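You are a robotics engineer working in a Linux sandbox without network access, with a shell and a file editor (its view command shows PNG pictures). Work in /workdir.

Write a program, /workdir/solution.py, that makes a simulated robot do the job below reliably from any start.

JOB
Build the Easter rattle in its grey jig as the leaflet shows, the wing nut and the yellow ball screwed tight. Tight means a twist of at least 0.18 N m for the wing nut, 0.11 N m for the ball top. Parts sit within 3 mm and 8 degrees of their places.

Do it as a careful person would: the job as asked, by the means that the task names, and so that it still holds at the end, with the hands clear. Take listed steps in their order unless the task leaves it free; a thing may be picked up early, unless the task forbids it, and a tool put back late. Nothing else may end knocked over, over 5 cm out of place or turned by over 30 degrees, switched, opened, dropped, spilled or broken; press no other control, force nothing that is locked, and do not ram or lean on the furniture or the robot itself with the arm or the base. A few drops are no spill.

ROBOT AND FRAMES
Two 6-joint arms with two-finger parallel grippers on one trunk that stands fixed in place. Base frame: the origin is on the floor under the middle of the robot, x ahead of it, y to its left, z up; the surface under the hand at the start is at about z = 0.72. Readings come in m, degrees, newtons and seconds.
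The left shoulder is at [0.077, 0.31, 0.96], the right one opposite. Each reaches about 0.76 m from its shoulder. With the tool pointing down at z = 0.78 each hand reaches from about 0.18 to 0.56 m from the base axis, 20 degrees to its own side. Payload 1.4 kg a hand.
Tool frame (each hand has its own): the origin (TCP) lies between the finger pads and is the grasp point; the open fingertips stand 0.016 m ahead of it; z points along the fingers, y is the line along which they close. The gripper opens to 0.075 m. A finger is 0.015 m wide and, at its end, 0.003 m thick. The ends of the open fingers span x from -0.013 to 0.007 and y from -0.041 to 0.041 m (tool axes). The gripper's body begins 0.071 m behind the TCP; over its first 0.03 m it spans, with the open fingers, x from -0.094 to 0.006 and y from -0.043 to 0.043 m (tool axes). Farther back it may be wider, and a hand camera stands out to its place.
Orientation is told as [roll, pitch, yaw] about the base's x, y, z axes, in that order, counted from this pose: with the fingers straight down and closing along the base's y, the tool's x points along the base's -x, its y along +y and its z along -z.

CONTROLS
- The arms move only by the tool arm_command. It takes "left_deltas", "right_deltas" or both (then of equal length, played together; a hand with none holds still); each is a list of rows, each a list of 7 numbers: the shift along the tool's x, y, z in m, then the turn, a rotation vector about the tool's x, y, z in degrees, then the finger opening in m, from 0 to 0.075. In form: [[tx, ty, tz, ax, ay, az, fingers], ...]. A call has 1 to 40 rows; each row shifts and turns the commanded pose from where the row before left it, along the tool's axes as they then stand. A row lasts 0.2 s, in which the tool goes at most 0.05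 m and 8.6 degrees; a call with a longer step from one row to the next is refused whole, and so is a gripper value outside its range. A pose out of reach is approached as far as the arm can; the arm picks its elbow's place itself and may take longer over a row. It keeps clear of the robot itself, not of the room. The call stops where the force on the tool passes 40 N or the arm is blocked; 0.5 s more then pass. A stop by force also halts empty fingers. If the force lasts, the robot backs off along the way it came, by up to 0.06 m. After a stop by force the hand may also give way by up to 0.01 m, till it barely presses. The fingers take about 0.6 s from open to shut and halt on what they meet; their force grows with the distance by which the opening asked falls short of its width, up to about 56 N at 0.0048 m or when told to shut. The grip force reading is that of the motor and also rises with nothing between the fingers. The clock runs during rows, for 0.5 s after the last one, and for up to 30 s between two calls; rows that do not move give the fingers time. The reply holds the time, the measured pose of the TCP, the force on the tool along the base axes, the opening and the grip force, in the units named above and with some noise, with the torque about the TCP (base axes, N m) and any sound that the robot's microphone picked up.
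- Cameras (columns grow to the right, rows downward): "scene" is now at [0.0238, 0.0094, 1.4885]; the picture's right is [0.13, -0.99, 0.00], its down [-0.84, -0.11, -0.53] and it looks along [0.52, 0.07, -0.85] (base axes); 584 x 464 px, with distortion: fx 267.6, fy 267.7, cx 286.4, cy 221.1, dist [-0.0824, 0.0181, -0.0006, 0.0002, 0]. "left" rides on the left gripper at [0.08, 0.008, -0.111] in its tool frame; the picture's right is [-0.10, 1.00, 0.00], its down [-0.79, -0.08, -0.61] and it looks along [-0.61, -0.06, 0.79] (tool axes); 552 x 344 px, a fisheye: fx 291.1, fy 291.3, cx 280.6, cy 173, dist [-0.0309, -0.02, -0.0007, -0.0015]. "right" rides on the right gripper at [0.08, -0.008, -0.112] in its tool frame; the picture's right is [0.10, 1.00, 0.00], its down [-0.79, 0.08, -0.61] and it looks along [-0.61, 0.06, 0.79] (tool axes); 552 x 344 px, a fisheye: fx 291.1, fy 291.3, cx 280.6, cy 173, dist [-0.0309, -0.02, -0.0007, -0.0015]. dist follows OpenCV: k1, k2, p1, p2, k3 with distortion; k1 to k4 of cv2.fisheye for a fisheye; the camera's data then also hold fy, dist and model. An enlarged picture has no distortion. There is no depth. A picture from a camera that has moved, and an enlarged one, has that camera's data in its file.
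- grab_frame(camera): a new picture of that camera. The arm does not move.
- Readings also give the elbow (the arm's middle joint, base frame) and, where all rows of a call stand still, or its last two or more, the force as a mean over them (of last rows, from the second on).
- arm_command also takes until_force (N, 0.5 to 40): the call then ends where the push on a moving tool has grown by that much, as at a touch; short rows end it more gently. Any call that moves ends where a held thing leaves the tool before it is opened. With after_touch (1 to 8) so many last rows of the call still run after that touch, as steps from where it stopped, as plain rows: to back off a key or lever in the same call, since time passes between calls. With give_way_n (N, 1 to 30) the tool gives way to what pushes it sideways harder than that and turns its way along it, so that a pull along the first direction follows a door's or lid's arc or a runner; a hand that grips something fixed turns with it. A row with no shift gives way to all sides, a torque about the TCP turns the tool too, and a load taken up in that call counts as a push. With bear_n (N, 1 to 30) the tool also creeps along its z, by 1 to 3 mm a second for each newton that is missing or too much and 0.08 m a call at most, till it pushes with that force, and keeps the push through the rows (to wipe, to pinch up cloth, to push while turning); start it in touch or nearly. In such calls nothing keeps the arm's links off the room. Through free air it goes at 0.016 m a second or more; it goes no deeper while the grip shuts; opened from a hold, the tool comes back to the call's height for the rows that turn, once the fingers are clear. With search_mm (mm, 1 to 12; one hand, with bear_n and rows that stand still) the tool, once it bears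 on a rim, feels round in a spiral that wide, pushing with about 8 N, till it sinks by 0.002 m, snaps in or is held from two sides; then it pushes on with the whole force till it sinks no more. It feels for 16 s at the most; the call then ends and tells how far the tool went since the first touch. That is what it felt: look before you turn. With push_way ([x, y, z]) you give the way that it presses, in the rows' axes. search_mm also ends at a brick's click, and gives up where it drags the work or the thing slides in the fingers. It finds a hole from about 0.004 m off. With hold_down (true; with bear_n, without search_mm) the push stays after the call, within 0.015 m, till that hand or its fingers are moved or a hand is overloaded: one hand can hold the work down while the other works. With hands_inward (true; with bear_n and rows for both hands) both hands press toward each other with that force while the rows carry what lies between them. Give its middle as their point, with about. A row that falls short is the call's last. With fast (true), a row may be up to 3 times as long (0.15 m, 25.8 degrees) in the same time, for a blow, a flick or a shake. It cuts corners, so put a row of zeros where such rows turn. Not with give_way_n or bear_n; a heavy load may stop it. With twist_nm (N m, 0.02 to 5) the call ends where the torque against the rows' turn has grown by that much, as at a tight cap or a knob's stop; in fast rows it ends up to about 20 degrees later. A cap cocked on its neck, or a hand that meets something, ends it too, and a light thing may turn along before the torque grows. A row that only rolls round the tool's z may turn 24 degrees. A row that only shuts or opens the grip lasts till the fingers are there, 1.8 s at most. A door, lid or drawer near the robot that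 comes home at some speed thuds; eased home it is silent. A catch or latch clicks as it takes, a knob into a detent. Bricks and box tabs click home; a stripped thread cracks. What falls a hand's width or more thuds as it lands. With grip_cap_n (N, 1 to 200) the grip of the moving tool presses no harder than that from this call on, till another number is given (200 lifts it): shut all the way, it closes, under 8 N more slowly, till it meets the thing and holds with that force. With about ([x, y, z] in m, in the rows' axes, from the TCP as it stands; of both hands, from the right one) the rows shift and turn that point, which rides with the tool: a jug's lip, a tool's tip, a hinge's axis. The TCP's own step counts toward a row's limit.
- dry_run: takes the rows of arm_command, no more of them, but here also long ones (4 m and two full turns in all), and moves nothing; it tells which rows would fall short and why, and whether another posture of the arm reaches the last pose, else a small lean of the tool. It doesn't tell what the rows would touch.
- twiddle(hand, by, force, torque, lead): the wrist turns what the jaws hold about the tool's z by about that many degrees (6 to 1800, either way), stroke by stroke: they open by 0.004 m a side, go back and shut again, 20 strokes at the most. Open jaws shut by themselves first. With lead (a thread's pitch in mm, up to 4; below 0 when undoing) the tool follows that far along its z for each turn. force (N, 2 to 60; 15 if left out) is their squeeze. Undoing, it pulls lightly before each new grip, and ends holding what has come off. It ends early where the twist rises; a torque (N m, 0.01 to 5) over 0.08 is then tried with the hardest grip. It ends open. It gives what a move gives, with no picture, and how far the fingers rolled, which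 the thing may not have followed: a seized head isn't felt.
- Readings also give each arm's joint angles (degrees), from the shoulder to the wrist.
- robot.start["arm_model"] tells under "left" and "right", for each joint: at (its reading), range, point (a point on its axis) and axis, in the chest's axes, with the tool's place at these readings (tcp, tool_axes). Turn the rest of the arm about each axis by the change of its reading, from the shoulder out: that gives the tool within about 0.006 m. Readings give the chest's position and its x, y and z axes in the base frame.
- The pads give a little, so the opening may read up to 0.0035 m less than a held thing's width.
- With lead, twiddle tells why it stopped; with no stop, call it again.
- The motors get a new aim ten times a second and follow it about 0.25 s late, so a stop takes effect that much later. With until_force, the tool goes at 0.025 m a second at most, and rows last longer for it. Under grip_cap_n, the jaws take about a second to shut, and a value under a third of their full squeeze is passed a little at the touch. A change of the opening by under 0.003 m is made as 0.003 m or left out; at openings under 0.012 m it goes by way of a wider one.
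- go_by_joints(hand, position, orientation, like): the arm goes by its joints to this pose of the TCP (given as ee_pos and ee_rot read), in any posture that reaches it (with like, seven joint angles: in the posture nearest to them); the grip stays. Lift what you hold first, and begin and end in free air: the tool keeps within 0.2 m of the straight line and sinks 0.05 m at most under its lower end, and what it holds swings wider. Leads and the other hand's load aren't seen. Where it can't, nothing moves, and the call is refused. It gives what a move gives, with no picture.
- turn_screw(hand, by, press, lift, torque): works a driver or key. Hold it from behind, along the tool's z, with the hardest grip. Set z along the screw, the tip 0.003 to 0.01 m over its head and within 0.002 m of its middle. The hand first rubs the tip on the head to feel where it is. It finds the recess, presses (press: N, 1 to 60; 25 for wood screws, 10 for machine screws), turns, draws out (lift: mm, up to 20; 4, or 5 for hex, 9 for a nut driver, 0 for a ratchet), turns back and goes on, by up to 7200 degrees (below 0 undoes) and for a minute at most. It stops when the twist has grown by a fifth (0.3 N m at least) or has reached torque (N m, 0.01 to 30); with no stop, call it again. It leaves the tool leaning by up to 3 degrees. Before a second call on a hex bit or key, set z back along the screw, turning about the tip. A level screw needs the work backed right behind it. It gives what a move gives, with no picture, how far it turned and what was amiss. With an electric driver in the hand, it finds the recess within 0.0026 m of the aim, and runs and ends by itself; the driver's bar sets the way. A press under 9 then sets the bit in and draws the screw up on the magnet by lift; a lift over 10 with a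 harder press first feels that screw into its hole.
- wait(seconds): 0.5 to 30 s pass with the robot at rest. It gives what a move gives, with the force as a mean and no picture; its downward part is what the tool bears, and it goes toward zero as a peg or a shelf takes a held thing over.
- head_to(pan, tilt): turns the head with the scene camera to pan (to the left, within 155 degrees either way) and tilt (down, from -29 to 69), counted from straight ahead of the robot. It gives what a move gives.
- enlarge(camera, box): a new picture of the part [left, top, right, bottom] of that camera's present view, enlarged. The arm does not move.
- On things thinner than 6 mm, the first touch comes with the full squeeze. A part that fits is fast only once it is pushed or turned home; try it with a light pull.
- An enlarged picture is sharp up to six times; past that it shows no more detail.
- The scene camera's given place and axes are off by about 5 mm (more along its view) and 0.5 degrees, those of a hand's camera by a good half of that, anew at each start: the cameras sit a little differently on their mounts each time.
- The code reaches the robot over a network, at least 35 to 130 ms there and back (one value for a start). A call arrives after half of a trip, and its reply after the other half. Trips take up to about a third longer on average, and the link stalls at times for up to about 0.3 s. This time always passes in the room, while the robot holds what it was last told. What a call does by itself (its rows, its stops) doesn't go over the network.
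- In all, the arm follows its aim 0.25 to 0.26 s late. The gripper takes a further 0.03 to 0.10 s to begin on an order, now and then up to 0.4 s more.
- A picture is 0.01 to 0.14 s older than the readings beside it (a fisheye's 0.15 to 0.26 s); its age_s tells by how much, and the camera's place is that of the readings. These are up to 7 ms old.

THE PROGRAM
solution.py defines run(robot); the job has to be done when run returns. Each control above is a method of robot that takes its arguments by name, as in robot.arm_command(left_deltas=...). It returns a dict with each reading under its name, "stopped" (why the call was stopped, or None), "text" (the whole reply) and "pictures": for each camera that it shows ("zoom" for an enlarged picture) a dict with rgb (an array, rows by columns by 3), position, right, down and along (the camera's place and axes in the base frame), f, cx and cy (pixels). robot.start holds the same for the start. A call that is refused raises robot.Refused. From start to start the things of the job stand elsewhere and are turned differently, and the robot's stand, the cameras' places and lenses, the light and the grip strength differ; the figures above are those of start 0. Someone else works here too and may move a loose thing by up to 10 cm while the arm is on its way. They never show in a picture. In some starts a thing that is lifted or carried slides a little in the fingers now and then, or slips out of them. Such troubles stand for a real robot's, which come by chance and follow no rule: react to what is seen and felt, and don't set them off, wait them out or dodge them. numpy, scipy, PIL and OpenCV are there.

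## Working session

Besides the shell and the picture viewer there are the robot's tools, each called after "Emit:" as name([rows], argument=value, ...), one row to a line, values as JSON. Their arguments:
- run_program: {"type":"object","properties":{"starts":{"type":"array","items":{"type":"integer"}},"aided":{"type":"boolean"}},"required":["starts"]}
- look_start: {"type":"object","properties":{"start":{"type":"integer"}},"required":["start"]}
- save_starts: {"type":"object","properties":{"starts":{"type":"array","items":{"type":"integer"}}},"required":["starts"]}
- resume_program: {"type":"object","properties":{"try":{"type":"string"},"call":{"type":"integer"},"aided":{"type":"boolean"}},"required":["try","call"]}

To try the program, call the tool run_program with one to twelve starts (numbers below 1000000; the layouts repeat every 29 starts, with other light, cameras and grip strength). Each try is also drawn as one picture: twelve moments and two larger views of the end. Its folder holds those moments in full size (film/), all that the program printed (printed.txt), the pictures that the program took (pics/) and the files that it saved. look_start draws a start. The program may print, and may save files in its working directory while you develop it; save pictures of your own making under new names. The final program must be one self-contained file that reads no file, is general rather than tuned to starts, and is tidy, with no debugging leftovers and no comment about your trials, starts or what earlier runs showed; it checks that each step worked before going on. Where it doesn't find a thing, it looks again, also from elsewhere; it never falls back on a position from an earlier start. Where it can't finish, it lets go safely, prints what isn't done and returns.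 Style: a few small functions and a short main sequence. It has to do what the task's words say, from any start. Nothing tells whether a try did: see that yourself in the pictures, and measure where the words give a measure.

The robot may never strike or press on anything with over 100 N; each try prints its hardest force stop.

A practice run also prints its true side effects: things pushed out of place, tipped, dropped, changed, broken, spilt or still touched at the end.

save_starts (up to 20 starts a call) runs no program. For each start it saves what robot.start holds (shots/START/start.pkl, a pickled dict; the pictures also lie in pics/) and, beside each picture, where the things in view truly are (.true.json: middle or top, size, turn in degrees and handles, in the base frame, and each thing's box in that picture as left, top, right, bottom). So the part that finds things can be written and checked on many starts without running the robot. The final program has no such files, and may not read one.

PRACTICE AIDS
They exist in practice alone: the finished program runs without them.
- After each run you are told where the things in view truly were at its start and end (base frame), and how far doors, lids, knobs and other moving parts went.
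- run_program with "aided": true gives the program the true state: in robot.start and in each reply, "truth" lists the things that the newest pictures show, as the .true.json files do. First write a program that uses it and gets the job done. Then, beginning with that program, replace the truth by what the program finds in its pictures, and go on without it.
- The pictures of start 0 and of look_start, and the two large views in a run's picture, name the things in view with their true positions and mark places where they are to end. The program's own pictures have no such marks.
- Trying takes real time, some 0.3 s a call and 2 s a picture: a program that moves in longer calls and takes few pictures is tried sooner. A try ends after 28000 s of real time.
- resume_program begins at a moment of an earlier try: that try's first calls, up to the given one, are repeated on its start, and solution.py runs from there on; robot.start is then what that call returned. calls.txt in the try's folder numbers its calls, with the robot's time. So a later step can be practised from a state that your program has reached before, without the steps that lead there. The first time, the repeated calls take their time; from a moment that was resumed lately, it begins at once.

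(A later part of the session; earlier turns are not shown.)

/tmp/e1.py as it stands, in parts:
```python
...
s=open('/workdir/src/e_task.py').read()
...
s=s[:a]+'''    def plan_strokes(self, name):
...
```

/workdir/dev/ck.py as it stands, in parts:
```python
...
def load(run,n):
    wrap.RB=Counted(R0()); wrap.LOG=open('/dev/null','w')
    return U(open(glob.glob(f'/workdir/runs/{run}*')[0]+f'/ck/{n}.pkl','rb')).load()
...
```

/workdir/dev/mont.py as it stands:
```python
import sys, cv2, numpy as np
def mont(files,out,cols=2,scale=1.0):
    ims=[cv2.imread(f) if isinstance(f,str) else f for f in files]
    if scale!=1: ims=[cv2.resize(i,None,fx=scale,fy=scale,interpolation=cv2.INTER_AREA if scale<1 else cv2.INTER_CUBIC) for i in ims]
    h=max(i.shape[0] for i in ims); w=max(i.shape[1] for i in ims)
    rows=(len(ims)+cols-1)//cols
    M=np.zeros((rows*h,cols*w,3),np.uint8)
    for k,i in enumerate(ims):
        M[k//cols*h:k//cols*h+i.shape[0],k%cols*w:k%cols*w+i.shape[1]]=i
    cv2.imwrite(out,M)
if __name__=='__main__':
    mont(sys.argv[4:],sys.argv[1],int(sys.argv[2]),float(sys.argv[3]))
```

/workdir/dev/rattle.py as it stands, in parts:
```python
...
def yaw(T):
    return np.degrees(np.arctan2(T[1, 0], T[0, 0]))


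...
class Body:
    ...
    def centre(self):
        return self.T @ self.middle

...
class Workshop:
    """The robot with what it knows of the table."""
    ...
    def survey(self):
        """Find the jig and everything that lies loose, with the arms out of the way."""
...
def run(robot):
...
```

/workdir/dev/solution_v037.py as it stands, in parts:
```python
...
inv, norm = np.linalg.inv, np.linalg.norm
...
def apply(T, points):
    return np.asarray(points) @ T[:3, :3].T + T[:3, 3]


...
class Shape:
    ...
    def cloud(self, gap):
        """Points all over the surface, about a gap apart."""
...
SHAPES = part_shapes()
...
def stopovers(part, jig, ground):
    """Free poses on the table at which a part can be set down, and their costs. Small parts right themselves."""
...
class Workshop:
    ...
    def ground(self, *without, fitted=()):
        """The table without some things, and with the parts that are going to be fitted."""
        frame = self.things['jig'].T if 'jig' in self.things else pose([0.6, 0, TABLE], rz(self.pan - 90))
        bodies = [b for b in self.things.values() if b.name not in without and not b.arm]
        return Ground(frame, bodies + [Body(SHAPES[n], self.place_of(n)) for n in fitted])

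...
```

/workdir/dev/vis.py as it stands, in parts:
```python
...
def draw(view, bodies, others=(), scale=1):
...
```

```bash
cd /workdir; grep -n "def slack" -B62 -A14 src/a_geometry.py
```

```text
227-    """Both fingers in the tool's frame: (z, far edge, thickness) from the palm to the tips."""
228-    levels = [(-61, -95.4, 25.5), (-54.7, -95.4, 24.5), (-49, -74, 23.5), (-38, -53.4, 19),
229-              (-20, -36.9, 11.4), (-10.1, -28.5, 7.5), (14.5, -6.2, 3.2), (16, -4.2, 2.9)]
230-    return Shape(*[loft([(oblong(far, 6.8 + (16 - z) / 250,
231-                                 *sorted(side * (width_mm / 2 + np.array([(10 - z) / 21.4, thick])))), z)
232-                         for z, far, thick in levels]) for side in (-1, 1)], creases=False)
233-
234-
235-PALM = Shape(prism(oblong(-90, 7, -45, 45), -88, -61))
236-HAND = Shape(PALM.placed(np.eye(4)), turned([(30, -205), (30, -88)], -44, n=12),
237-             prism(oblong(-20, 80, -12, 12), -122, -110), prism(oblong(-17, 8, -20, 20), -161, -136, R=ry(-37.7)))
238-FOREARM_SHAPE = Shape(prism(square(70), 0, 290))
239-
240-
241-@functools.lru_cache(None)
242-def hand_points(width_mm):
243-    """Points on the hand, and for each the class of clearance it needs: least at the fingertips."""
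244-    jaws = fingers(width_mm).cloud(0.003)
245-    groups = [jaws[jaws[:, 2] > -0.005], thin(jaws[(jaws[:, 2] <= -0.005) & (jaws[:, 2] > -0.04)], 0.006),
246-              thin(np.r_[jaws[jaws[:, 2] <= -0.04], HAND.cloud(0.006)], 0.012)]
247-    return np.concatenate(groups), np.repeat([0, 1, 2], [len(g) for g in groups])
248-
249-
250-# ---------------------------------------------------------------- kinematics (radians)
251-
252-SIDES = dict(left=1, right=-1)
253-DOWN = np.diag([-1., 1., -1.])
254-LIMITS = np.radians([[-140, -80, 27, -82, 8, -112], [165, 110, 165, 82, 172, 112]])
255-WRIST = np.array([-0.044, 0, -0.1663, 1])  # in the tool's frame
256-UPPER_ARM, FOREARM, ELBOW_BEND = 0.264, np.hypot(0.245, 0.06), np.arctan2(0.06, 0.245)
257-
258-
259-def joints(side, T):
260-    """Joint angles for tool poses; out of reach, the arm points at them with its elbow nearly straight."""
261-    x, z = T[..., :3, 0], T[..., :3, 2]
262-    wrist = T[..., :3, :] @ WRIST - [0.06, 0.3 * side, 0.96]
263-    out = unit(wrist * [1, 1, 0])
264-    across = np.cross([0, 0, 1], out)
265-    fifth = unit(np.cross(z, across))
266-    link = np.cross(across, fifth)
267-    r, h = dot(wrist - 0.074 * link, out) - 0.02, (wrist - 0.074 * link)[..., 2]
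268-    elbow = np.arccos(((r * r + h * h - UPPER_ARM ** 2 - FOREARM ** 2) / (2 * UPPER_ARM * FOREARM)).clip(-1, 0.99))
269-    q2 = np.arctan2(r, h) - np.arctan2(FOREARM * np.sin(elbow), UPPER_ARM + FOREARM * np.cos(elbow))
270-    q3 = elbow + ELBOW_BEND
271-    return np.stack([-side * np.arctan2(out[..., 1], out[..., 0]), q2, q3,
272-                     np.arctan2(-fifth[..., 2], dot(fifth, out)) - q2 - q3 + np.pi,
273-                     np.pi / 2 + side * np.arctan2(dot(z, across), dot(z, link)),
274-                     side * np.arctan2(dot(x, np.cross(z, fifth)), -dot(x, fifth))], -1)
275-
276-
277-def chain(side, q):
278-    """The tool's pose, and a point and the axis of each joint."""
279-    points = np.array([[.06, 0, -.04], [.08, 0, 0], [.08, 0, .264], [.325, 0, .324], [.325, 0, .25], [.325, 0, .25]])
280-    points = points + [0, 0.3 * side, 0.96]
281-    axes = np.array([[0, 0, -side], [0, 1, 0], [0, 1, 0], [0, 1, 0], [side, 0, 0], [0, 0, side]], float)
282-    T = np.eye(4)
283-    for k, R in enumerate(rot(axes * (q - np.radians([0, 0, 90, 90, 90, 0]))[:, None])):
284-        step = pose(points[k] - R @ points[k], R)
285-        points[k], axes[k], T = apply(T, points[k]), T[:3, :3] @ axes[k], T @ step
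286-    return T @ pose([0.281, 0.3 * side, 1.0437], DOWN), points, axes
287-
288-
289:def slack(side, T):
290-    """How many degrees tool poses keep from the nearest joint limit; below zero they are out of reach."""
291-    q = joints(side, T)
292-    return np.degrees(np.minimum(q - LIMITS[0], LIMITS[1] - q).min(-1))
```

```bash
cd /workdir/runs/038_start16/pics; python /workdir/dev/mont.py /tmp/m.png 4 0.62 127_zoom.png 131_zoom.png 137_zoom.png 145_zoom.png 150_zoom.png 165_zoom.png 167_zoom.png 168_zoom.png 186_zoom.png 191_zoom.png ../film/03_157s.png ../film/04_222s.png
```

```text
(no output)
```

View /tmp/m.png

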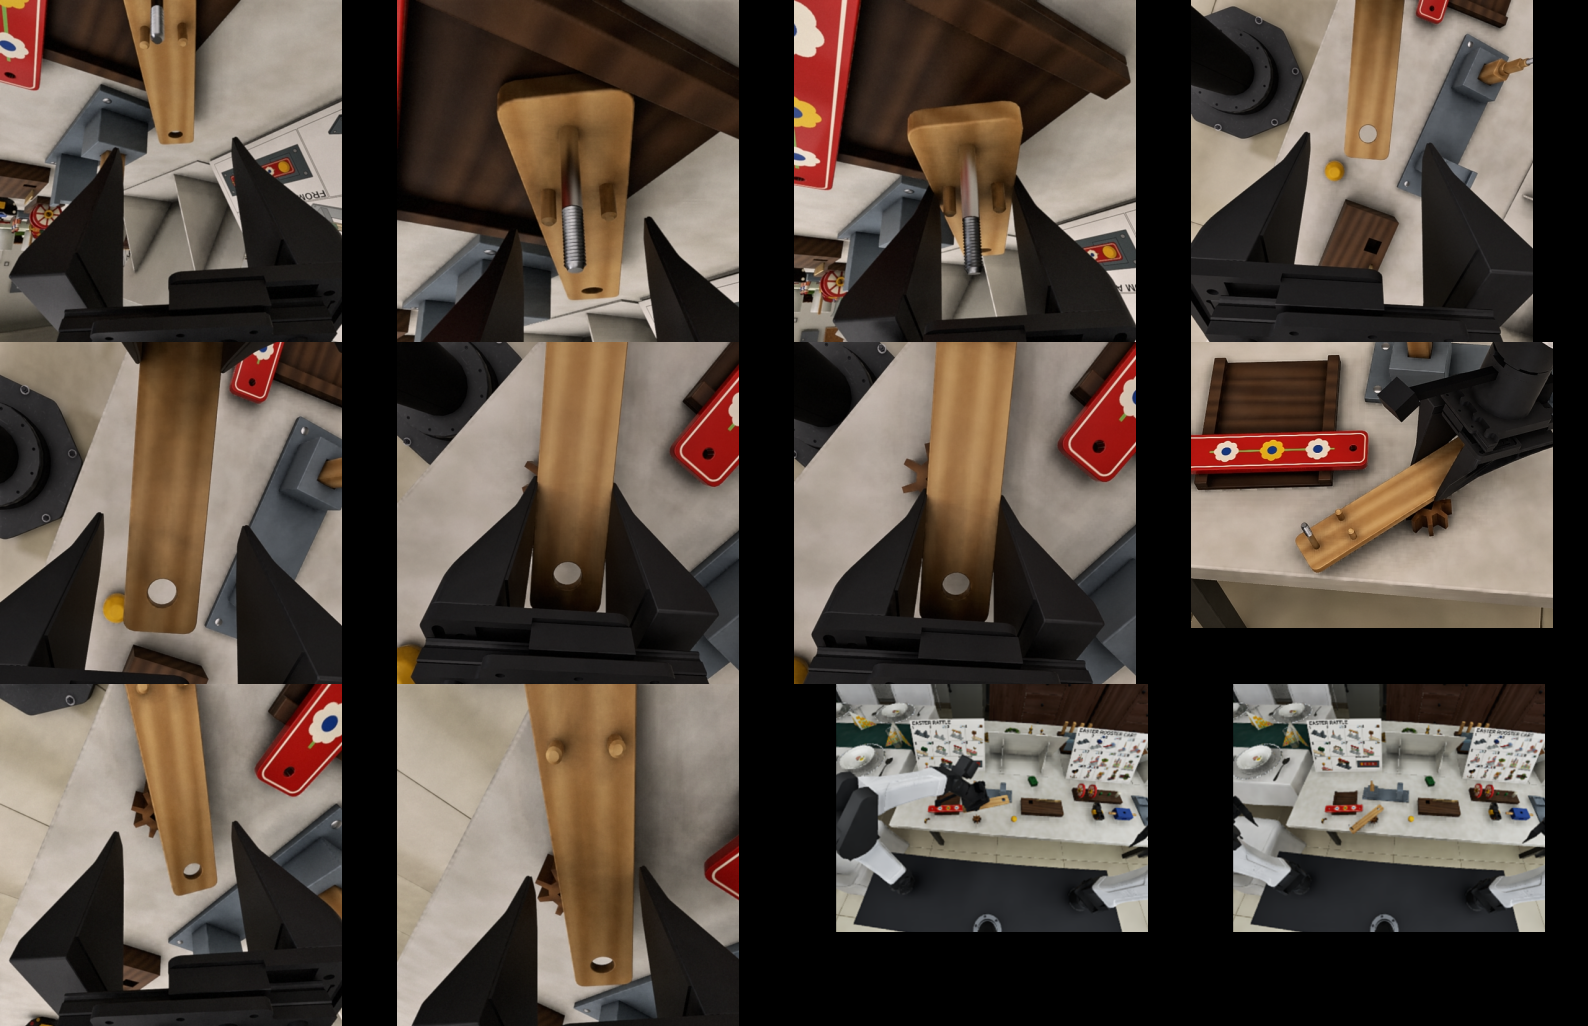

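Emit:
save_starts(starts=[15,16,17,18,19,20,21,22,23,24,25,26])

```text
shots/15: start.pkl, pics/000_scene.true.json, pics/000_right.true.json, pics/000_left.true.json
shots/16: start.pkl, pics/000_scene.true.json, pics/000_right.true.json, pics/000_left.true.json
shots/17: start.pkl, pics/000_scene.true.json, pics/000_right.true.json, pics/000_left.true.json
shots/18: start.pkl, pics/000_scene.true.json, pics/000_right.true.json, pics/000_left.true.json
shots/19: start.pkl, pics/000_scene.true.json, pics/000_right.true.json, pics/000_left.true.json
shots/20: start.pkl, pics/000_scene.true.json, pics/000_right.true.json, pics/000_left.true.json
shots/21: start.pkl, pics/000_scene.true.json, pics/000_right.true.json, pics/000_left.true.json
shots/22: start.pkl, pics/000_scene.true.json, pics/000_right.true.json, pics/000_left.true.json
shots/23: start.pkl, pics/000_scene.true.json, pics/000_right.true.json, pics/000_left.true.json
shots/24: start.pkl, pics/000_scene.true.json, pics/000_right.true.json, pics/000_left.true.json
shots/25: start.pkl, pics/000_scene.true.json, pics/000_right.true.json, pics/000_left.true.json
shots/26: start.pkl, pics/000_scene.true.json, pics/000_right.true.json, pics/000_left.true.json
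```

```bash
cd /workdir; cmp solution.py dev/solution_v037.py && echo same; ls runs/038_start16/pics | grep png | sort -n | head -30 | tr '\n' ' '; cat src/b_vision.py
```

```text
same
000_left.png 000_right.png 000_scene.png 009_zoom.png 010_zoom.png 011_zoom.png 012_zoom.png 013_zoom.png 014_zoom.png 015_zoom.png 016_zoom.png 017_zoom.png 018_zoom.png 024_zoom.png 026_zoom.png 028_zoom.png 034_zoom.png 040_zoom.png 042_zoom.png 043_zoom.png 045_zoom.png 046_zoom.png 049_zoom.png 050_zoom.png 052_zoom.png 053_zoom.png 055_zoom.png 056_zoom.png 060_zoom.png 061_zoom.png 

# ---------------------------------------------------------------- measuring in pictures

RANDOM = np.random.default_rng(0)
LEAST_MATCH = dict(handle=0.33, plain=0.45, painted=0.52)  # of a thing's edges, for it to count as seen; else 0.4


class Body:
    """A rigid thing or a camera with its believed pose: in the room, or riding on an arm's tool."""

    def __init__(self, shape, local, arm=None, name=''):
        self.shape, self.local, self.arm, self.name = shape, local, arm, name
        self.middle = pose(shape.middle) if shape else np.eye(4)

    @property
    def T(self):
        return self.arm.tool @ self.local if self.arm else self.local

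    @property
    def centre(self):
        return self.T @ self.middle

    def correct(self, d):
        self.local = self.local @ self.middle @ untwist(d) @ inv(self.middle)

    def moved(self, d):
        twin = Body(self.shape, self.T, name=self.name)
        twin.middle = self.middle
        twin.correct(d)
        return twin

    def motion(self):
        return adjoint(self.centre)


class Belief:
    """A Kalman filter over the errors of all poses and of the arms' readings."""

    def __init__(self):
        self.P, self.rows = np.zeros((0, 0)), {}

    def enrol(self, member, cov):
        self.rows[member] = slice(len(self.P), len(self.P) + len(cov))
        self.P = block_diag(self.P, cov)

    def loosen(self, member, cov):
        self.P[self.rows[member], self.rows[member]] += cov

    def motion(self, body):
        """How the errors move a body in the room."""
        A = np.zeros((6, len(self.P)))
        for member in (body, getattr(body, 'arm', None)):
            if member in self.rows:
                A[:, self.rows[member]] = member.motion()
        return A

    def place(self, body, T, cov, arm, like):
        """Put a body at T, in the room or on an arm. It shares the error of the body `like`, plus cov."""
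        if body not in self.rows:
            self.enrol(body, cov)
        A, k = self.motion(like) - self.motion(arm), self.rows[body]
        body.arm, body.local = arm, inv(arm.tool) @ T if arm else T
        A = adjoint(inv(body.centre)) @ A
        shared = A @ self.P
        self.P[k], self.P[:, k] = shared, shared.T
        self.P[k, k] = shared @ A.T + cov

    def measure(self, view, body, others, drifts=(0,), fixed=()):
        """Learn from a body's edges in a picture. Tells whether the body was seen; None if it is hidden.

        The body may have moved by the first covariance in drifts, or by a later one if that fits clearly better.
        The edges of bodies fixed to it help to find it.
        """
        A = adjoint(inv(body.centre)) @ (self.motion(body) - self.motion(view.camera))
        S = A @ self.P @ A.T + (doubt(0.8, 0.5) if fixed else doubt(0.12, 0.12))
        whole = body.moved(np.zeros(6))
        if fixed:
            whole.shape = Shape(*[b.shape.placed(inv(body.T) @ b.T) for b in (body, *fixed)])
        others = [b for b in others if b not in (body, *fixed)]
        if len(outline(view, whole, others)[0]) < 20:
            return None
        fits = [locate(view, whole, S + drifts[0], others)]
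        fits += [locate(view, whole, S + drift, others) for drift in drifts[1:] if fits[0][0] < 0.75]
        best = np.argmax([fit[0] - 0.1 * k for k, fit in enumerate(fits)])
        score, d, information = fits[best]
        seen = score > LEAST_MATCH.get(body.name, 0.4) + 0.08 * best
        NOTE(body, fits, best, seen)
        if body in self.rows:
            self.loosen(body, drifts[best if seen else 0])
        if not seen:
            return False
        W = inv(S + drifts[best])
        gain = self.P @ A.T
        step = gain @ W @ d
        self.P = self.P - gain @ (W - W @ inv(W + information) @ W) @ gain.T
        self.P = (self.P + self.P.T) / 2
        for member, k in self.rows.items():
            member.correct(step[k])
        return True


def gradients(rgb, blur):
    image = rgb.astype(np.float32)
    grey = image.mean(2, keepdims=True)
    gain = np.float32(140 / np.percentile(grey[::4, ::4], 75).clip(70, 200))
    image = cv2.GaussianBlur(2 * image - grey, (0, 0), blur) * gain
    return [cv2.Sobel(image, cv2.CV_32F, *order, ksize=3, scale=1 / 8) for order in ((1, 0), (0, 1))]


def shrunk(image, k):
    return cv2.resize(image, None, fx=1 / k, fy=1 / k, interpolation=cv2.INTER_AREA)


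class View:
    """Enlarged pictures of one camera, stitched into one."""

    def __init__(self, pictures, camera):
        self.camera, self.f, self.maps = camera, np.mean([p['f'] for p in pictures]), {}
        corners = np.array([(np.array([(0, 0), p['rgb'].shape[1::-1]]) - (p['cx'], p['cy'])) * self.f / p['f']
                            for p in pictures])
        self.c = -corners.min((0, 1))
        self.size = np.round(corners.max((0, 1)) + self.c).astype(int)
        self.rgb = np.zeros((*self.size[::-1], 3), np.uint8)
        for p, (corner, _) in zip(pictures, corners):
            cv2.warpAffine(p['rgb'], np.c_[np.eye(2) * self.f / p['f'], corner + self.c], tuple(self.size), self.rgb,
                           cv2.INTER_CUBIC, cv2.BORDER_TRANSPARENT)
        self.grad = gradients(self.rgb, 1.0)

    def pixels(self, X):
        P = apply(inv(self.camera.T), X)
        return self.f * P[..., :2] / np.maximum(P[..., 2:], 1e-3) + self.c

    def on_level(self, pixel, z):
        T = self.camera.T
        ray = T[:3, :3] @ np.r_[(pixel - self.c) / self.f, 1]
        return T[:3, 3] + ray * (z - T[2, 3]) / ray[2]

    def edge_maps(self, k):
        """How clearly an edge of each of eight directions shows in the picture shrunk k times."""
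        if k not in self.maps:
            gx, gy = gradients(shrunk(self.rgb, k), 0.6)
            s = np.array([norm(gx * np.cos(a) + gy * np.sin(a), axis=2) for a in np.arange(8) * np.pi / 8])
            s = np.maximum(s - 1.5 * np.roll(s, 4, 0), 0)
            self.maps[k] = np.float32(s / (s + 8))
        return self.maps[k]


def hidden(eye, X, bodies):
    """Which of the points X the bodies hide from the eye."""
    out = np.zeros(len(X), bool)
    for body in bodies:
        shape, back = body.shape, inv(body.T)
        origin = apply(back, eye)
        rays = apply(back, X) - origin
        far = norm(rays, axis=1)
        near = np.flatnonzero(~out & (norm(np.cross(rays, shape.middle - origin), axis=1) < far * shape.size / 2))
        if len(near):
            tris = shape.tris[:, :3] - origin
            depth = (tris[:, 0] * shape.tris[:, 3]).sum(1)
            front = depth < 0
            tris, rays = tris[front], np.float32(rays[near] * (1 - 0.0006 / far[near, None]))
            walls = unit(np.sign(np.linalg.det(tris))[:, None, None] * np.cross(tris, np.roll(tris, -1, 1)))
            hit = rays @ np.float32(shape.tris[front, 3].T) < np.float32(depth[front])
            for k in range(3):
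                hit &= rays @ np.float32(walls[:, k].T) > 0
            out[near] = hit @ np.float32(shape.signs[front]) > 0.5
    return out


def outline(view, body, others, gap=5.0):
    """Points on a body's visible edges: their places, and their pixels and normals in the picture."""
    eye, (start, end, first, second, corner) = view.camera.T[:3, 3], body.shape.edges.swapaxes(0, 1)
    sight = apply(inv(body.T), eye) - start
    one, two = dot(sight, first)[:, None], dot(sight, second)[:, None]
    rim = (one > 0) != (two > 0)
    rounded = dot(corner, first)[:, None] * unit(np.where(rim, abs(two) * first + abs(one) * second, corner)) - corner
    ends = apply(body.T, np.stack([start + rounded, end + rounded], 1)[rim[:, 0] | body.shape.sharp & (one[:, 0] > 0)])
    depth = apply(inv(view.camera.T), ends)[..., 2].clip(0.03)
    length = norm(np.cross(ends[:, 1] - ends[:, 0], unit(ends.mean(1) - eye)), axis=1) * view.f / depth.mean(1)
    total = np.r_[0, np.cumsum(length)]
    at = np.arange(gap / 2, total[-1], gap)
    k = np.searchsorted(total, at) - 1
    along, share = ends[k, 1] - ends[k, 0], (at - total[k]) / length[k]
    X = ends[k, 0] + along * (share / (share + (1 - share) * depth[k, 1] / depth[k, 0]))[:, None]
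    uv = view.pixels(X)
    keep = np.flatnonzero(((uv > 5) & (uv < view.size - 6)).all(1))
    keep = keep[~hidden(eye, X[keep], [body, *others])]
    return X[keep], uv[keep], unit(view.pixels(X[keep] + along[keep] / 100) - uv[keep]) @ [[0, 1], [-1, 0]]


def edge_offsets(view, uv, normal, reach):
    """Offsets along the normals at which the picture shows edges, and how clear these are."""
    steps = np.arange(-reach, reach + 1, dtype=np.float32)
    gx = gy = 0
    for aside in (-1.5, 0, 1.5):
        at = np.float32((uv + aside * normal[:, ::-1] * [1, -1])[:, None] + steps[:, None] * normal[:, None])
        gx, gy = (s + cv2.remap(g, at, None, cv2.INTER_LINEAR) / 3 for s, g in zip((gx, gy), view.grad))
    nx, ny = normal[:, 0, None, None], normal[:, 1, None, None]
    across, along = norm(gx * nx + gy * ny, axis=2), norm(gx * ny - gy * nx, axis=2)
    a, b, c = across[:, :-2], across[:, 1:-1], across[:, 2:]
    clear = np.maximum(b - 2 * along[:, 1:-1] - 1, 0) * ((b > a) & (b >= c))
    return steps[1:-1] + (0.5 * (a - c) / np.minimum(a - 2 * b + c, -1e-6)).clip(-0.5, 0.5), clear / (clear + 5)


def leverage(view, body, X, normal):
    """Pixels that each edge point goes along its normal for a shift and turn of the body."""
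    P = apply(inv(view.camera.T), X)
    g = np.c_[normal, -(normal * P[:, :2]).sum(1) / P[:, 2]] * view.f / P[:, 2:]
    g = g @ view.camera.T[:3, :3].T @ body.T[:3, :3]
    return np.c_[g, np.cross(apply(inv(body.centre), X), g)]


def slide(view, body, others, reach, k):
    """Slide a body's outline over the picture shrunk k times: the best score and its shift in pixels."""
    X, uv, normal = outline(view, body, others, 3.0 * k)
    r = int(reach / k) + 1
    score = np.zeros((2 * r + 1, 2 * r + 1), np.float32)
    directions = np.round(np.arctan2(normal[:, 1], normal[:, 0]) * 8 / np.pi).astype(int) % 8
    for b, (u, v) in zip(directions, np.round((uv + 0.5) / k - 0.5).astype(int)):
        patch = view.edge_maps(k)[b, max(v - r, 0):v + r + 1, max(u - r, 0):u + r + 1]
        top, left = max(r - v, 0), max(r - u, 0)
        score[top:top + patch.shape[0], left:left + patch.shape[1]] += patch
    v, u = np.unravel_index(score.argmax(), score.shape)
    return score.max() / (len(X) + 5), k * np.array([u - r, v - r])


def align(view, body, S, others, d, blurs):
    """Refine the body's displacement d: how well its edges of all directions match, d, and the information gained."""
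    W = inv(S)
    for blur in blurs:
        moved = body.moved(d)
        X, uv, normal = outline(view, moved, others)
        if len(X) < 12:
            return 0.0, d, 0 * W
        J, step = leverage(view, moved, X, normal), np.zeros(6)
        at, clear = edge_offsets(view, uv, normal, int(2.5 * blur) + 2)
        for _ in range(5):
            near = np.exp(-0.5 * ((at - (J @ step)[:, None]) / blur) ** 2)
            p = clear * near / ((clear * near).sum(1, keepdims=True) + 0.15) / (2 * blur ** 2)
            information = J.T @ (J * p.sum(1)[:, None])
            step = np.linalg.solve(information + W, J.T @ (p * at).sum(1) - W @ d)
        d = d + step
    match = (np.minimum(2 * clear, 1) * near).max(1)
    found, expected = (np.linalg.det(normal.T * m @ normal + 3 * np.mean(m) * np.eye(2)) for m in (match, 1))
    return np.sqrt(found / expected) - 0.003 * d @ W @ d, d, information


def locate(view, body, S, others):
    """Find a body that is off its believed pose by the covariance S, from several first guesses."""
    X, uv, normal = outline(view, body, others)
    if len(X) < 12:
        return 0.0, np.zeros(6), np.zeros((6, 6))
    J = leverage(view, body, X, normal)
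    spread = np.sqrt(np.percentile((J @ S * J).sum(1), 90))
    guesses = [(np.zeros(6), (3, 2, 1.5, 1.2))]
    if spread > 2:
        k, slid = int(np.clip(np.sqrt(spread), 2, 6)), []
        pull = np.linalg.solve(J.T @ J + inv(S), J.T @ normal)
        for d in [np.zeros(6), *RANDOM.multivariate_normal(np.zeros(6), S, int(min(2 * spread, 30)))]:
            score, shift = slide(view, body.moved(d), others, 3.5 * spread, k)
            slid.append((score, d + pull @ shift))
        guesses += [(d, (1.5 * k, k, 2, 1.5, 1.2, 1.2)) for _, d in sorted(slid, key=lambda s: -s[0])[:3]]
    return max((align(view, body, S, others, *guess) for guess in guesses), key=lambda fit: fit[0])


# ---------------------------------------------------------------- finding things on the table

COLOURS = dict(  # hue, saturation and value, the table being white
    jig=((170, .05, .2), (270, .45, .95)), rack=((14, .3, .12), (30, .8, .65)), rest=((14, .35, .08), (30, 1, .5)),
    handle=((25, .33, .25), (39, .8, 1.2)), plain=((28, .33, .55), (42, .68, 1.3)), cog=((12, .5, .08), (32, 1, .95)),
    block=((95, .3, .08), (155, 1, .8)), reed=((29, .19, .35), (54, .8, 1.35)), painted=((-15, .6, .4), (12, 1, 1.4)),
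    nut=((32, .45, .2), (50, 1, 1.1)), ball=((36, .65, .55), (54, 1, 1.4)))
UPRIGHT = np.eye(3)
ATTITUDES = dict(  # the ways in which a thing may lie, the usual one first
    handle=rx([90, 0]), plain=rx([0, 180, 110, -110]), cog=rx([0, 90]), block=[*rx([0, 90]), *ry([90, -90])], reed=rx([90, 0]),
    painted=rx([0, 180, 90, -90]), nut=[*FACING @ rz([0, 20, -20]), *rx([0, 120, 180])], ball=rx([0, 90, 130, 180, 60]))


def resting(shape, R, xy, z=TABLE):
    """The pose of a thing turned by R that rests at height z with its middle over xy."""
    return pose(np.r_[xy[:2] - R[:2] @ shape.middle, z - (shape.corners @ R[2]).min()], R)


def level_doubt(T, mm, degrees):
    """The covariance, in the frame T, of errors given along the room's axes."""
    turn = block_diag(T[:3, :3], T[:3, :3])
    return turn.T @ doubt(mm, degrees) @ turn


def silhouette(view, body, k):
    """A body's silhouette in the picture shrunk k times, and where its corner lies."""
    tris = (view.pixels(apply(body.T, body.shape.tris[body.shape.signs > 0, :3])) + 0.5) / k - 0.5
    tris = tris.clip(-view.size, 2 * view.size)
    corner = np.floor(tris.min((0, 1))).astype(int) - 4
    tris = np.int32(np.round((tris - corner) * 16))
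    mask = np.zeros(tris.max((0, 1))[::-1] // 16 + 6, np.uint8)
    for tri in tris:
        cv2.fillConvexPoly(mask, tri, 1, cv2.LINE_8, 4)
    return mask, corner


def coloured(view, name, area, known):
    """The pixels over an area of the table that have a thing's colour and show no known thing."""
    free = cv2.fillConvexPoly(np.zeros(view.size[::-1], np.uint8), cv2.convexHull(np.int32(view.pixels(area))), 1)
    white = np.median(view.rgb[::4, ::4][free[::4, ::4] > 0], axis=0)
    hsv = cv2.cvtColor(cv2.GaussianBlur(view.rgb, (0, 0), 0.8) / np.float32(white), cv2.COLOR_RGB2HSV)
    hsv[..., 0] = (hsv[..., 0] + 60) % 360 - 60
    like = lambda name: cv2.inRange(hsv, *np.array(COLOURS[name], float))
    for body in known:
        mask, corner = silhouette(view, body, 1)
        mask = cv2.warpAffine(mask, np.c_[np.eye(2), corner], tuple(view.size))
        free &= 1 - cv2.dilate(mask & like(body.name) if body.shape.size > 0.15 else mask, np.ones((3, 3)))
    return np.float32(free & like(name))


def stencil(view, body, k):
    """Weights for a mask that should fill a body's silhouette and end at its rim; and where their corner lies."""
    inside, corner = silhouette(view, body, k)
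    rim = cv2.dilate(inside, np.ones((7, 7))) - inside
    return np.float32(inside / inside.sum() - 0.7 * rim / rim.sum()), corner


def coverage(view, body, mask):
    weights, corner = stencil(view, body, 1)
    return (weights * cv2.warpAffine(mask, np.c_[np.eye(2), -corner], weights.shape[::-1])).sum()


def candidates(view, name, turns, z, mask):
    """Poses at which a thing's silhouette covers the mask, the best first."""
    shape = SHAPES[name]
    size = 0.85 * shape.size * view.f / (view.camera.T[2, 3] - z)
    k = 2 if size < 150 else 4
    mask, size = shrunk(mask, k), int(size / k)
    dense, padded, r = cv2.GaussianBlur(mask, (0, 0), size / 6), np.pad(mask, 2 * size), size // 3
    found, peak = [], dense.max()
    for _ in range(4):
        v, u = np.unravel_index(dense.argmax(), dense.shape)
        if dense[v, u] <= 0.15 * peak:
            break
        cv2.circle(dense, (int(u), int(v)), int(0.6 * size), 0, -1)
        for R in turns:
            body = Body(shape, resting(shape, R, view.on_level(k * np.array([u, v]), z + shape.middle[2]), z), name=name)
            if np.ptp(view.pixels(apply(body.T, shape.corners)), axis=0).max() > 1.6 * k * size:
                continue
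            weights, corner = stencil(view, body, k)
            (left, top), (rows, columns) = (corner + 2 * size - r).clip(0), np.add(weights.shape, 2 * r)
            score = cv2.matchTemplate(padded[top:top + rows, left:left + columns], weights, cv2.TM_CCORR)
            shift = k * (np.array(np.unravel_index(score.argmax(), score.shape)[::-1]) - r)
            middle = body.centre[:3, 3]
            body.local[:3, 3] += view.on_level(view.pixels(middle) + shift, middle[2]) - middle
            found.append((score.max(), body.T))
    return [T for _, T in sorted(found, key=lambda f: -f[0])]
```

```bash
cd /workdir/dev; export PYTHONPATH=.:$PYTHONPATH OMP_NUM_THREADS=1 OPENBLAS_NUM_THREADS=1; cat > t40.py <<'E'
"""replay the first survey of a run from its pics: t40.py 038_start16"""
import sys,glob,json,pickle,cv2,numpy as np
import rattle as r, dbg
from rattle import *
np.set_printoptions(precision=3,suppress=True,linewidth=200)
class Replay:
    Refused=Exception
    def __init__(s,run):
        s.start=pickle.load(open(f"/workdir/shots/{run.split('start')[1]}/start.pkl",'rb'))
        s.files=sorted(glob.glob(f'/workdir/runs/{run}/pics/*_zoom.png'),key=lambda f:int(f.split('/')[-1].split('_')[0]))
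    def enlarge(s,**k):
        f=s.files.pop(0); p=json.load(open(f[:-3]+'json')); p['rgb']=cv2.imread(f)[...,::-1].copy()
        return dict(pictures=dict(zoom=p))
def first(run,verbose=True):
    r.trace=(lambda *a: print(*a)) if verbose else (lambda *a:0)
    w=Workshop(Replay(run)); w.park=lambda:0
    v=w.survey(); return w,v
if __name__=='__main__':
    w,v=first(sys.argv[1])
    for n,b in w.things.items(): print(n,b.centre[:3,3],round(yaw(b.T)))
    im=dbg.draw(v,list(w.things.values())); cv2.imwrite('/tmp/m.png',im); print(im.shape)
E
python t40.py 038_start16
```

```text
search jig 0.057716051185540386 [-0.001  0.001  1.   ]
search painted 0.05755808502577866 [-0.006  0.002  1.   ]
search block 0.07938081075261105 [-0. -0.  1.]
search ball 0.08965048042883592 [ 0. -0.  1.]
search rack 0.07015285853021139 [0.001 0.    1.   ]
search plain 0.0625803418692992 [-0.078  0.038  0.996]
search cog 0.05835816606117589 [-0. -0.  1.]
search handle 0.10100493678866188 [-0.008 -0.012  1.   ]
search reed 0.17106446613089116 [-0.007  0.     1.   ]
search nut 0.05518806435613523 [-0.01   0.999  0.039]
jig [0.573 0.047 0.763] -90
painted [0.454 0.262 0.74 ] -83
block [ 0.688 -0.21   0.733] -160
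ball [ 0.425 -0.095  0.734] 74
rack [ 0.506 -0.243  0.736] -90
plain [0.571 0.237 0.762] 129
rest [0.5   0.267 0.727] -83
cog [0.409 0.096 0.732] -99
handle [ 0.525 -0.183  0.79 ] -90
reed [ 0.536 -0.278  0.754] -89
nut [0.381 0.356 0.728] -28
(906, 2128, 3)
```

View /tmp/m.png

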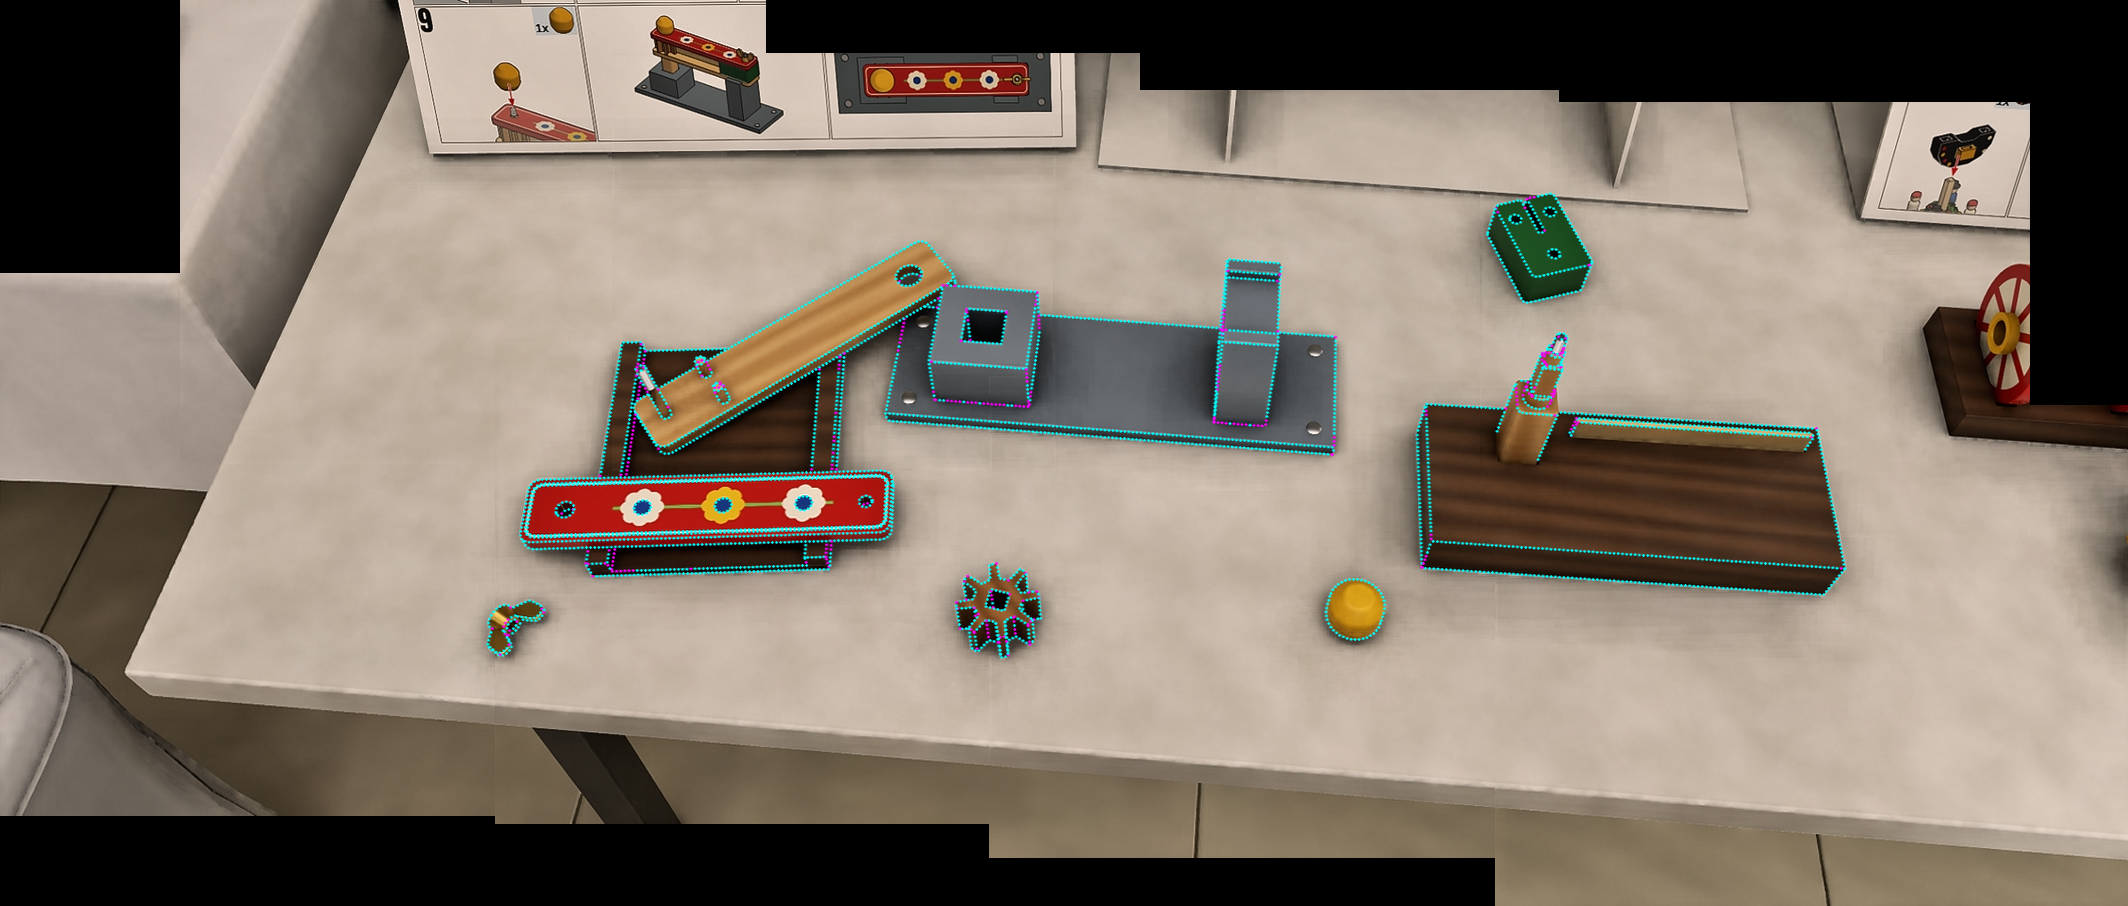

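```bash
cd /workdir; cat > solution.py <<'E'
def run(robot):
    print('\n'.join(l for l in robot.start['text'].split('\n') if l.startswith('right')))
E
```

```text
(no output)
```

Emit:
resume_program(try="038_start16", call=141)

```text
start 16: the program ran to its end; ended at 193 s after 0 calls; force stops 0; side effects: rattle lower is still touched; picture: runs/042_start16/film.png
truly, at the start (base frame, m): rattle handle middle [0.52, -0.184, 0.789], turned -89.0 degrees; plain cheek middle [0.563, 0.234, 0.76], turned 130.0 degrees; cog wheel middle [0.402, 0.093, 0.732], turned -99.0 degrees; slotted end block middle [0.682, -0.21, 0.733], turned -160.0 degrees; wooden reed middle [0.531, -0.279, 0.753], turned -89.0 degrees; painted cheek middle [0.446, 0.259, 0.738], turned -83.0 degrees; wing nut middle [0.373, 0.351, 0.727], turned -28.0 degrees; ball top middle [0.419, -0.096, 0.734], turned -42.0 degrees; rattle parts block middle [0.501, -0.245, 0.735], turned -89.0 degrees; cheek rest middle [0.491, 0.264, 0.727], turned -83.0 degrees
truly, at the end (base frame, m): rattle handle middle [0.565, 0.12, 0.791], turned -91.0 degrees; plain cheek middle [0.391, 0.119, 0.775], turned 130.0 degrees; cog wheel middle [0.402, 0.093, 0.732], turned -99.0 degrees; slotted end block middle [0.682, -0.21, 0.733], turned -160.0 degrees; wooden reed middle [0.531, -0.279, 0.753], turned -89.0 degrees; painted cheek middle [0.446, 0.259, 0.738], turned -83.0 degrees; wing nut middle [0.373, 0.351, 0.727], turned -28.0 degrees; ball top middle [0.419, -0.096, 0.734], turned -42.0 degrees; cheek rest middle [0.491, 0.264, 0.727], turned -83.0 degrees; rattle parts block middle [0.501, -0.245, 0.735], turned -89.0 degrees
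right_ee_pos: [0.4286, 0.0971, 0.773]
right_ee_rot: [0.3, 26.2, -54.1]
right_ft_force: [0.4, -0.8, 0.0]
right_wrist_torque: [-0.04, -0.02, 0.01]
right_width: 0.0391
right_grip_force: 53.2
right_joint angles: [35.1, 80.3, 0.0, 29.7, 70.1, 63.8, 89.2]
right_elbow: [0.289, -0.139, 1.0039]
right joints allow a turn about the tool's z of: [20.0, 0.0]
```

Emit:
resume_program(try="038_start16", call=144)

```text
start 16: the program ran to its end; ended at 200 s after 0 calls; force stops 0; side effects: rattle lower is still touched; picture: runs/043_start16/film.png
truly, at the start (base frame, m): rattle handle middle [0.52, -0.184, 0.789], turned -89.0 degrees; plain cheek middle [0.563, 0.234, 0.76], turned 130.0 degrees; cog wheel middle [0.402, 0.093, 0.732], turned -99.0 degrees; slotted end block middle [0.682, -0.21, 0.733], turned -160.0 degrees; wooden reed middle [0.531, -0.279, 0.753], turned -89.0 degrees; painted cheek middle [0.446, 0.259, 0.738], turned -83.0 degrees; wing nut middle [0.373, 0.351, 0.727], turned -28.0 degrees; ball top middle [0.419, -0.096, 0.734], turned -42.0 degrees; rattle parts block middle [0.501, -0.245, 0.735], turned -89.0 degrees; cheek rest middle [0.491, 0.264, 0.727], turned -83.0 degrees
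truly, at the end (base frame, m): rattle handle middle [0.565, 0.12, 0.791], turned -91.0 degrees; plain cheek middle [0.4, 0.121, 0.777], turned 129.0 degrees; cog wheel middle [0.402, 0.093, 0.732], turned -99.0 degrees; slotted end block middle [0.682, -0.21, 0.733], turned -160.0 degrees; wooden reed middle [0.531, -0.279, 0.753], turned -89.0 degrees; painted cheek middle [0.446, 0.259, 0.738], turned -83.0 degrees; wing nut middle [0.373, 0.351, 0.727], turned -28.0 degrees; ball top middle [0.419, -0.096, 0.734], turned -42.0 degrees; cheek rest middle [0.491, 0.264, 0.727], turned -83.0 degrees; rattle parts block middle [0.501, -0.245, 0.735], turned -89.0 degrees; rattle leaflet middle [0.82, 0.305, 0.853], turned -84.0 degrees
right_ee_pos: [0.4362, 0.1046, 0.7746]
right_ee_rot: [1.4, 26.8, -54.3]
right_ft_force: [-0.3, -0.5, 0.6]
right_wrist_torque: [-0.04, 0.04, 0.01]
right_width: 0.0391
right_grip_force: 53.2
right_joint angles: [35.2, 87.8, 0.0, 14.3, 76.6, 63.2, 90.1]
right_elbow: [0.292, -0.137, 0.9699]
right joints allow a turn about the tool's z of: [20.0, 0.0]
```

```bash
cd /workdir; cp dev/solution_v037.py solution.py; cd dev; export PYTHONPATH=.:$PYTHONPATH OMP_NUM_THREADS=1 OPENBLAS_NUM_THREADS=1; cat > t41.py <<'E'
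from t40 import *
w,v=first('038_start16',False)
g=w.ground('plain',fitted=['handle']); jig=w.things['jig'].T
print('cog cloud',len(SHAPES['cog'].cloud(0.0012)))
spots,c=stopovers(w.things['plain'],jig,g)
print(len(spots))
pts=SHAPES['plain'].cloud(0.002); cog=w.things['cog'].centre[:2,3]
d=np.array([norm(apply(s,pts)[:,:2]-cog,axis=1).min() for s in spots]); print('least distance to cog centre',np.sort(d)[:10])
E
python t41.py
```

```text
cog cloud 6256
267
least distance to cog centre [0.034 0.035 0.043 0.044 0.045 0.046 0.048 0.049 0.052 0.052]
```

```bash
cd /workdir; cp -r src src_v037; cd dev; cat t9.py t10.py t16.py ed.py; cat ../runs/038_start17/printed.txt; ls ../runs/038_start17/pics | grep png | sort -n | sed -n 14,40p | tr '\n' ' '
```

```text
import time,pickle,sys
from rattle import *
import rattle as r, data, dbg
from mont import mont
np.set_printoptions(precision=3,suppress=True,linewidth=200)
class Fake:
    def __init__(s,n): s.start=pickle.load(open(f'/workdir/shots/{n}/start.pkl','rb')); s.S=data.shots(n)
def world(n):
    rb=Fake(n); w=Workshop(rb); w.park=lambda:None; w.head_view=lambda *a:View(rb.S[1:4],w.head); w.head.local=camera_pose(rb.S[1])
    w.scores={}
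    def tr(tag,name,*a):
        if tag=='search': w.scores[name]=(round(a[0]*10,2),*([np.round(a[1],1)] if name in ('nut','ball','cog','block','handle','reed') and a[0] and abs(a[1][2 if name!='nut' else 1])<0.99 else []))
    r.trace=tr; v=w.survey(); return w,v
if __name__=='__main__':
  ims=[];out={}
  for n in data.LAY:
    t0=time.time(); w,v=world(n); tr=data.truth(n); print(n,f'{time.time()-t0:.1f}s',' '.join(k+':'+' '.join(map(str,x)) for k,x in w.scores.items()))
    ks=[k for k in tr if k in w.things]; E=np.array([w.things[k].centre[:3,3]-tr[k]['centre'] for k in ks])*1000; E-=np.median(E,0)*[1,1,0]
    print('   ',' '.join(f"{k}{e.round().astype(int)}y{(np.degrees(np.arctan2(*w.things[k].T[1::-1,0]))-tr[k]['yaw']+180)%360-180:.0f}" for k,e in zip(ks,E) if k=='plain' or abs(e).max()>2.5),'tilt',round(np.degrees(np.arccos(w.things['plain'].T[2,2]))) if 'plain' in w.things else None,tr['plain']['tilt'],'missing',set(SHAPES)-set(w.things))
    ims.append(dbg.draw(v,list(w.things.values()))); out[n]={k:b.T for k,b in w.things.items()}
  pickle.dump(out,open('/tmp/found2.pkl','wb')); mont(ims,'/tmp/a.png',2,0.55)
import time,pickle,sys
from rattle import *
import rattle as r, data
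from t9 import Fake
np.set_printoptions(precision=2,suppress=True,linewidth=200)
F=pickle.load(open('/tmp/found2.pkl','rb'))
def world(n):
    rb=Fake(n); w=Workshop(rb)
    for k,T in F[n].items(): w.put(k,T,1,1)
    tr=data.truth(n)
    if 'nut' not in w.things: w.put('nut',data.true_pose('nut',tr['nut']),1,1)
    b=w.things['plain']; b.local[:3,3]+=np.array(tr['plain']['centre'])-b.centre[:3,3]
    return w
def desc(side,T):
    return f"lean {np.degrees(np.arccos(-T[2,2])):.0f} xz {T[2,0]:.1f} sl {slack(side,T):.0f}"
def oldplan(w,name,due=True):
    s,k,f=w.plan(name,due)
    if not f: return [],False
    K=f.keywords
    if 'k' not in K: return [(s,k,K.get('seat',K.get('spot')))],'seat' in K
    arm=w.arms[-s]; T=w.things[name].T; arm.held=w.put(name,K['spot'],1,1,arm); arm.grasp=K['k']
    legs,seat=oldplan(w,name); arm.held=None; w.put(name,T,1,1)
    return ([(s,k,K['spot'])]+legs,seat) if legs else ([],False)
def play(w,verbose=True):
    hops=0
    for _ in range(20):
        if len(w.done)==8: return hops
        t0=time.time(); nxt=ORDER[len(w.done)]
        for name in [*w.hemmed_in(),nxt]:
            p=oldplan(w,name,name==nxt)
            if p[0]: break
        if not p[0]: print('  ',name,'TROUBLE'); w.put(name,w.seats(name)[0],1,1); w.done.append(name); hops+=100; continue
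        legs,seat=p; s_,k,T=legs[0]; arm=w.arms[s_]
        if len(legs)>1: print('   HANDOVER',name)
        G=grasps(name)[0][k]; P=w.things[name].T
        worst=min(slack(arm.side,P@G),slack(arm.side,T@G))
        if verbose and (not seat or worst<6 or verbose>1 or name in ('reed','nut')): print(f'   {name:8s}{arm.name:6s}',(apply(G,PAD)*1000).round(0),grasps(name)[1][k],'| pick',desc(arm.side,P@G),'| put',desc(arm.side,T@G),'SEAT' if seat else (inv(w.things['jig'].T)@T)[:2,3],'' if name==nxt else 'EARLY',f'{time.time()-t0:.1f}s')
        w.put(name,legs[-1][2],1,1)
        if seat: w.done.append(name)
        else: hops+=1
    print('   LOOP',nxt); return 1000
if __name__=='__main__':
  for n in (map(int,sys.argv[1:]) if len(sys.argv)>1 else data.LAY):
    w=world(n); print('layout',n,w.things['jig'].T[:2,3]); play(w)
"""random layouts for the planner"""
from t10 import *
def rand_world(seed):
    g=np.random.default_rng(seed); n=g.choice([1,2,3,4,5,6,7,8,9,10,12,13]); w=world(n); J0=w.things['jig'].T.copy()
    J=pose([g.choice([.515,.515,.515,.565]),g.uniform(.07,.22),TABLE],rz(-90)) if n!=13 else J0
    for k in ('cog','block','nut','ball'): del w.things[k]
    for k,b in list(w.things.items()): w.put(k,J@inv(J0)@b.T,1,1)
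    pts=lambda b: apply(b.T,thin(b.shape.cloud(.002),.004))[:,:2]
    for k in ('cog','block','nut','ball'):
        while True:
            T=resting(SHAPES[k],rz(g.uniform(0,360))@(FACING if k=='nut' else np.eye(3)),apply(J,[g.uniform(-.19,.35),g.uniform(-.19,.12),0]))
            c=pts(Body(SHAPES[k],T))
            if norm(c[:,None]-np.concatenate([pts(b) for b in w.things.values()])[None],axis=2).min()>0.016: break
        w.put(k,T,1,1)
    return w
if __name__=='__main__':
    import t11
    print({k:(len(grasps(k)[0]),np.unique(grasps(k)[1])) for k in ORDER})
    H=[]
    for seed in range(int(sys.argv[1]),int(sys.argv[2])):
        w=rand_world(seed); P={k:((inv(w.things['jig'].T)@b.centre)[:2,3]*1000).round() for k,b in w.things.items()}
        h=play(w,False); H.append(h)
        if h>=100: print('seed',seed,w.things['jig'].T[:2,3],{k:P[k] for k in ('plain','cog','block','nut','ball')})
    print(H)
def sub(f,a,b):
    f='/workdir/src/'+[x for x in ('a_geometry','b_vision','c_plan','d_arm','e_task') if x[0]==f][0]+'.py' if len(f)==1 else f
    s=open(f).read(); assert s.count(a)==1,(f,s.count(a),a); open(f,'w').write(s.replace(a,b))
Trouble: the handle does not show in the hand
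The nut is tight at 0.26 N m.
The ball is tight at 0.23 N m.
The rattle is built.
024_zoom.png 026_zoom.png 029_zoom.png 035_zoom.png 040_zoom.png 043_zoom.png 044_zoom.png 047_zoom.png 048_zoom.png 051_zoom.png 052_zoom.png 054_zoom.png 055_zoom.png 058_zoom.png 059_zoom.png 062_zoom.png 063_zoom.png 066_zoom.png 067_zoom.png 072_zoom.png 074_zoom.png 075_zoom.png 090_zoom.png 091_zoom.png 092_zoom.png 093_zoom.png 094_zoom.png 
```

```bash
cd /workdir/runs/038_start17/pics; python /workdir/dev/mont.py /tmp/m.png 5 0.5 $(ls | grep png | sort -n | sed -n 14,28p)
```

```text
(no output)
```

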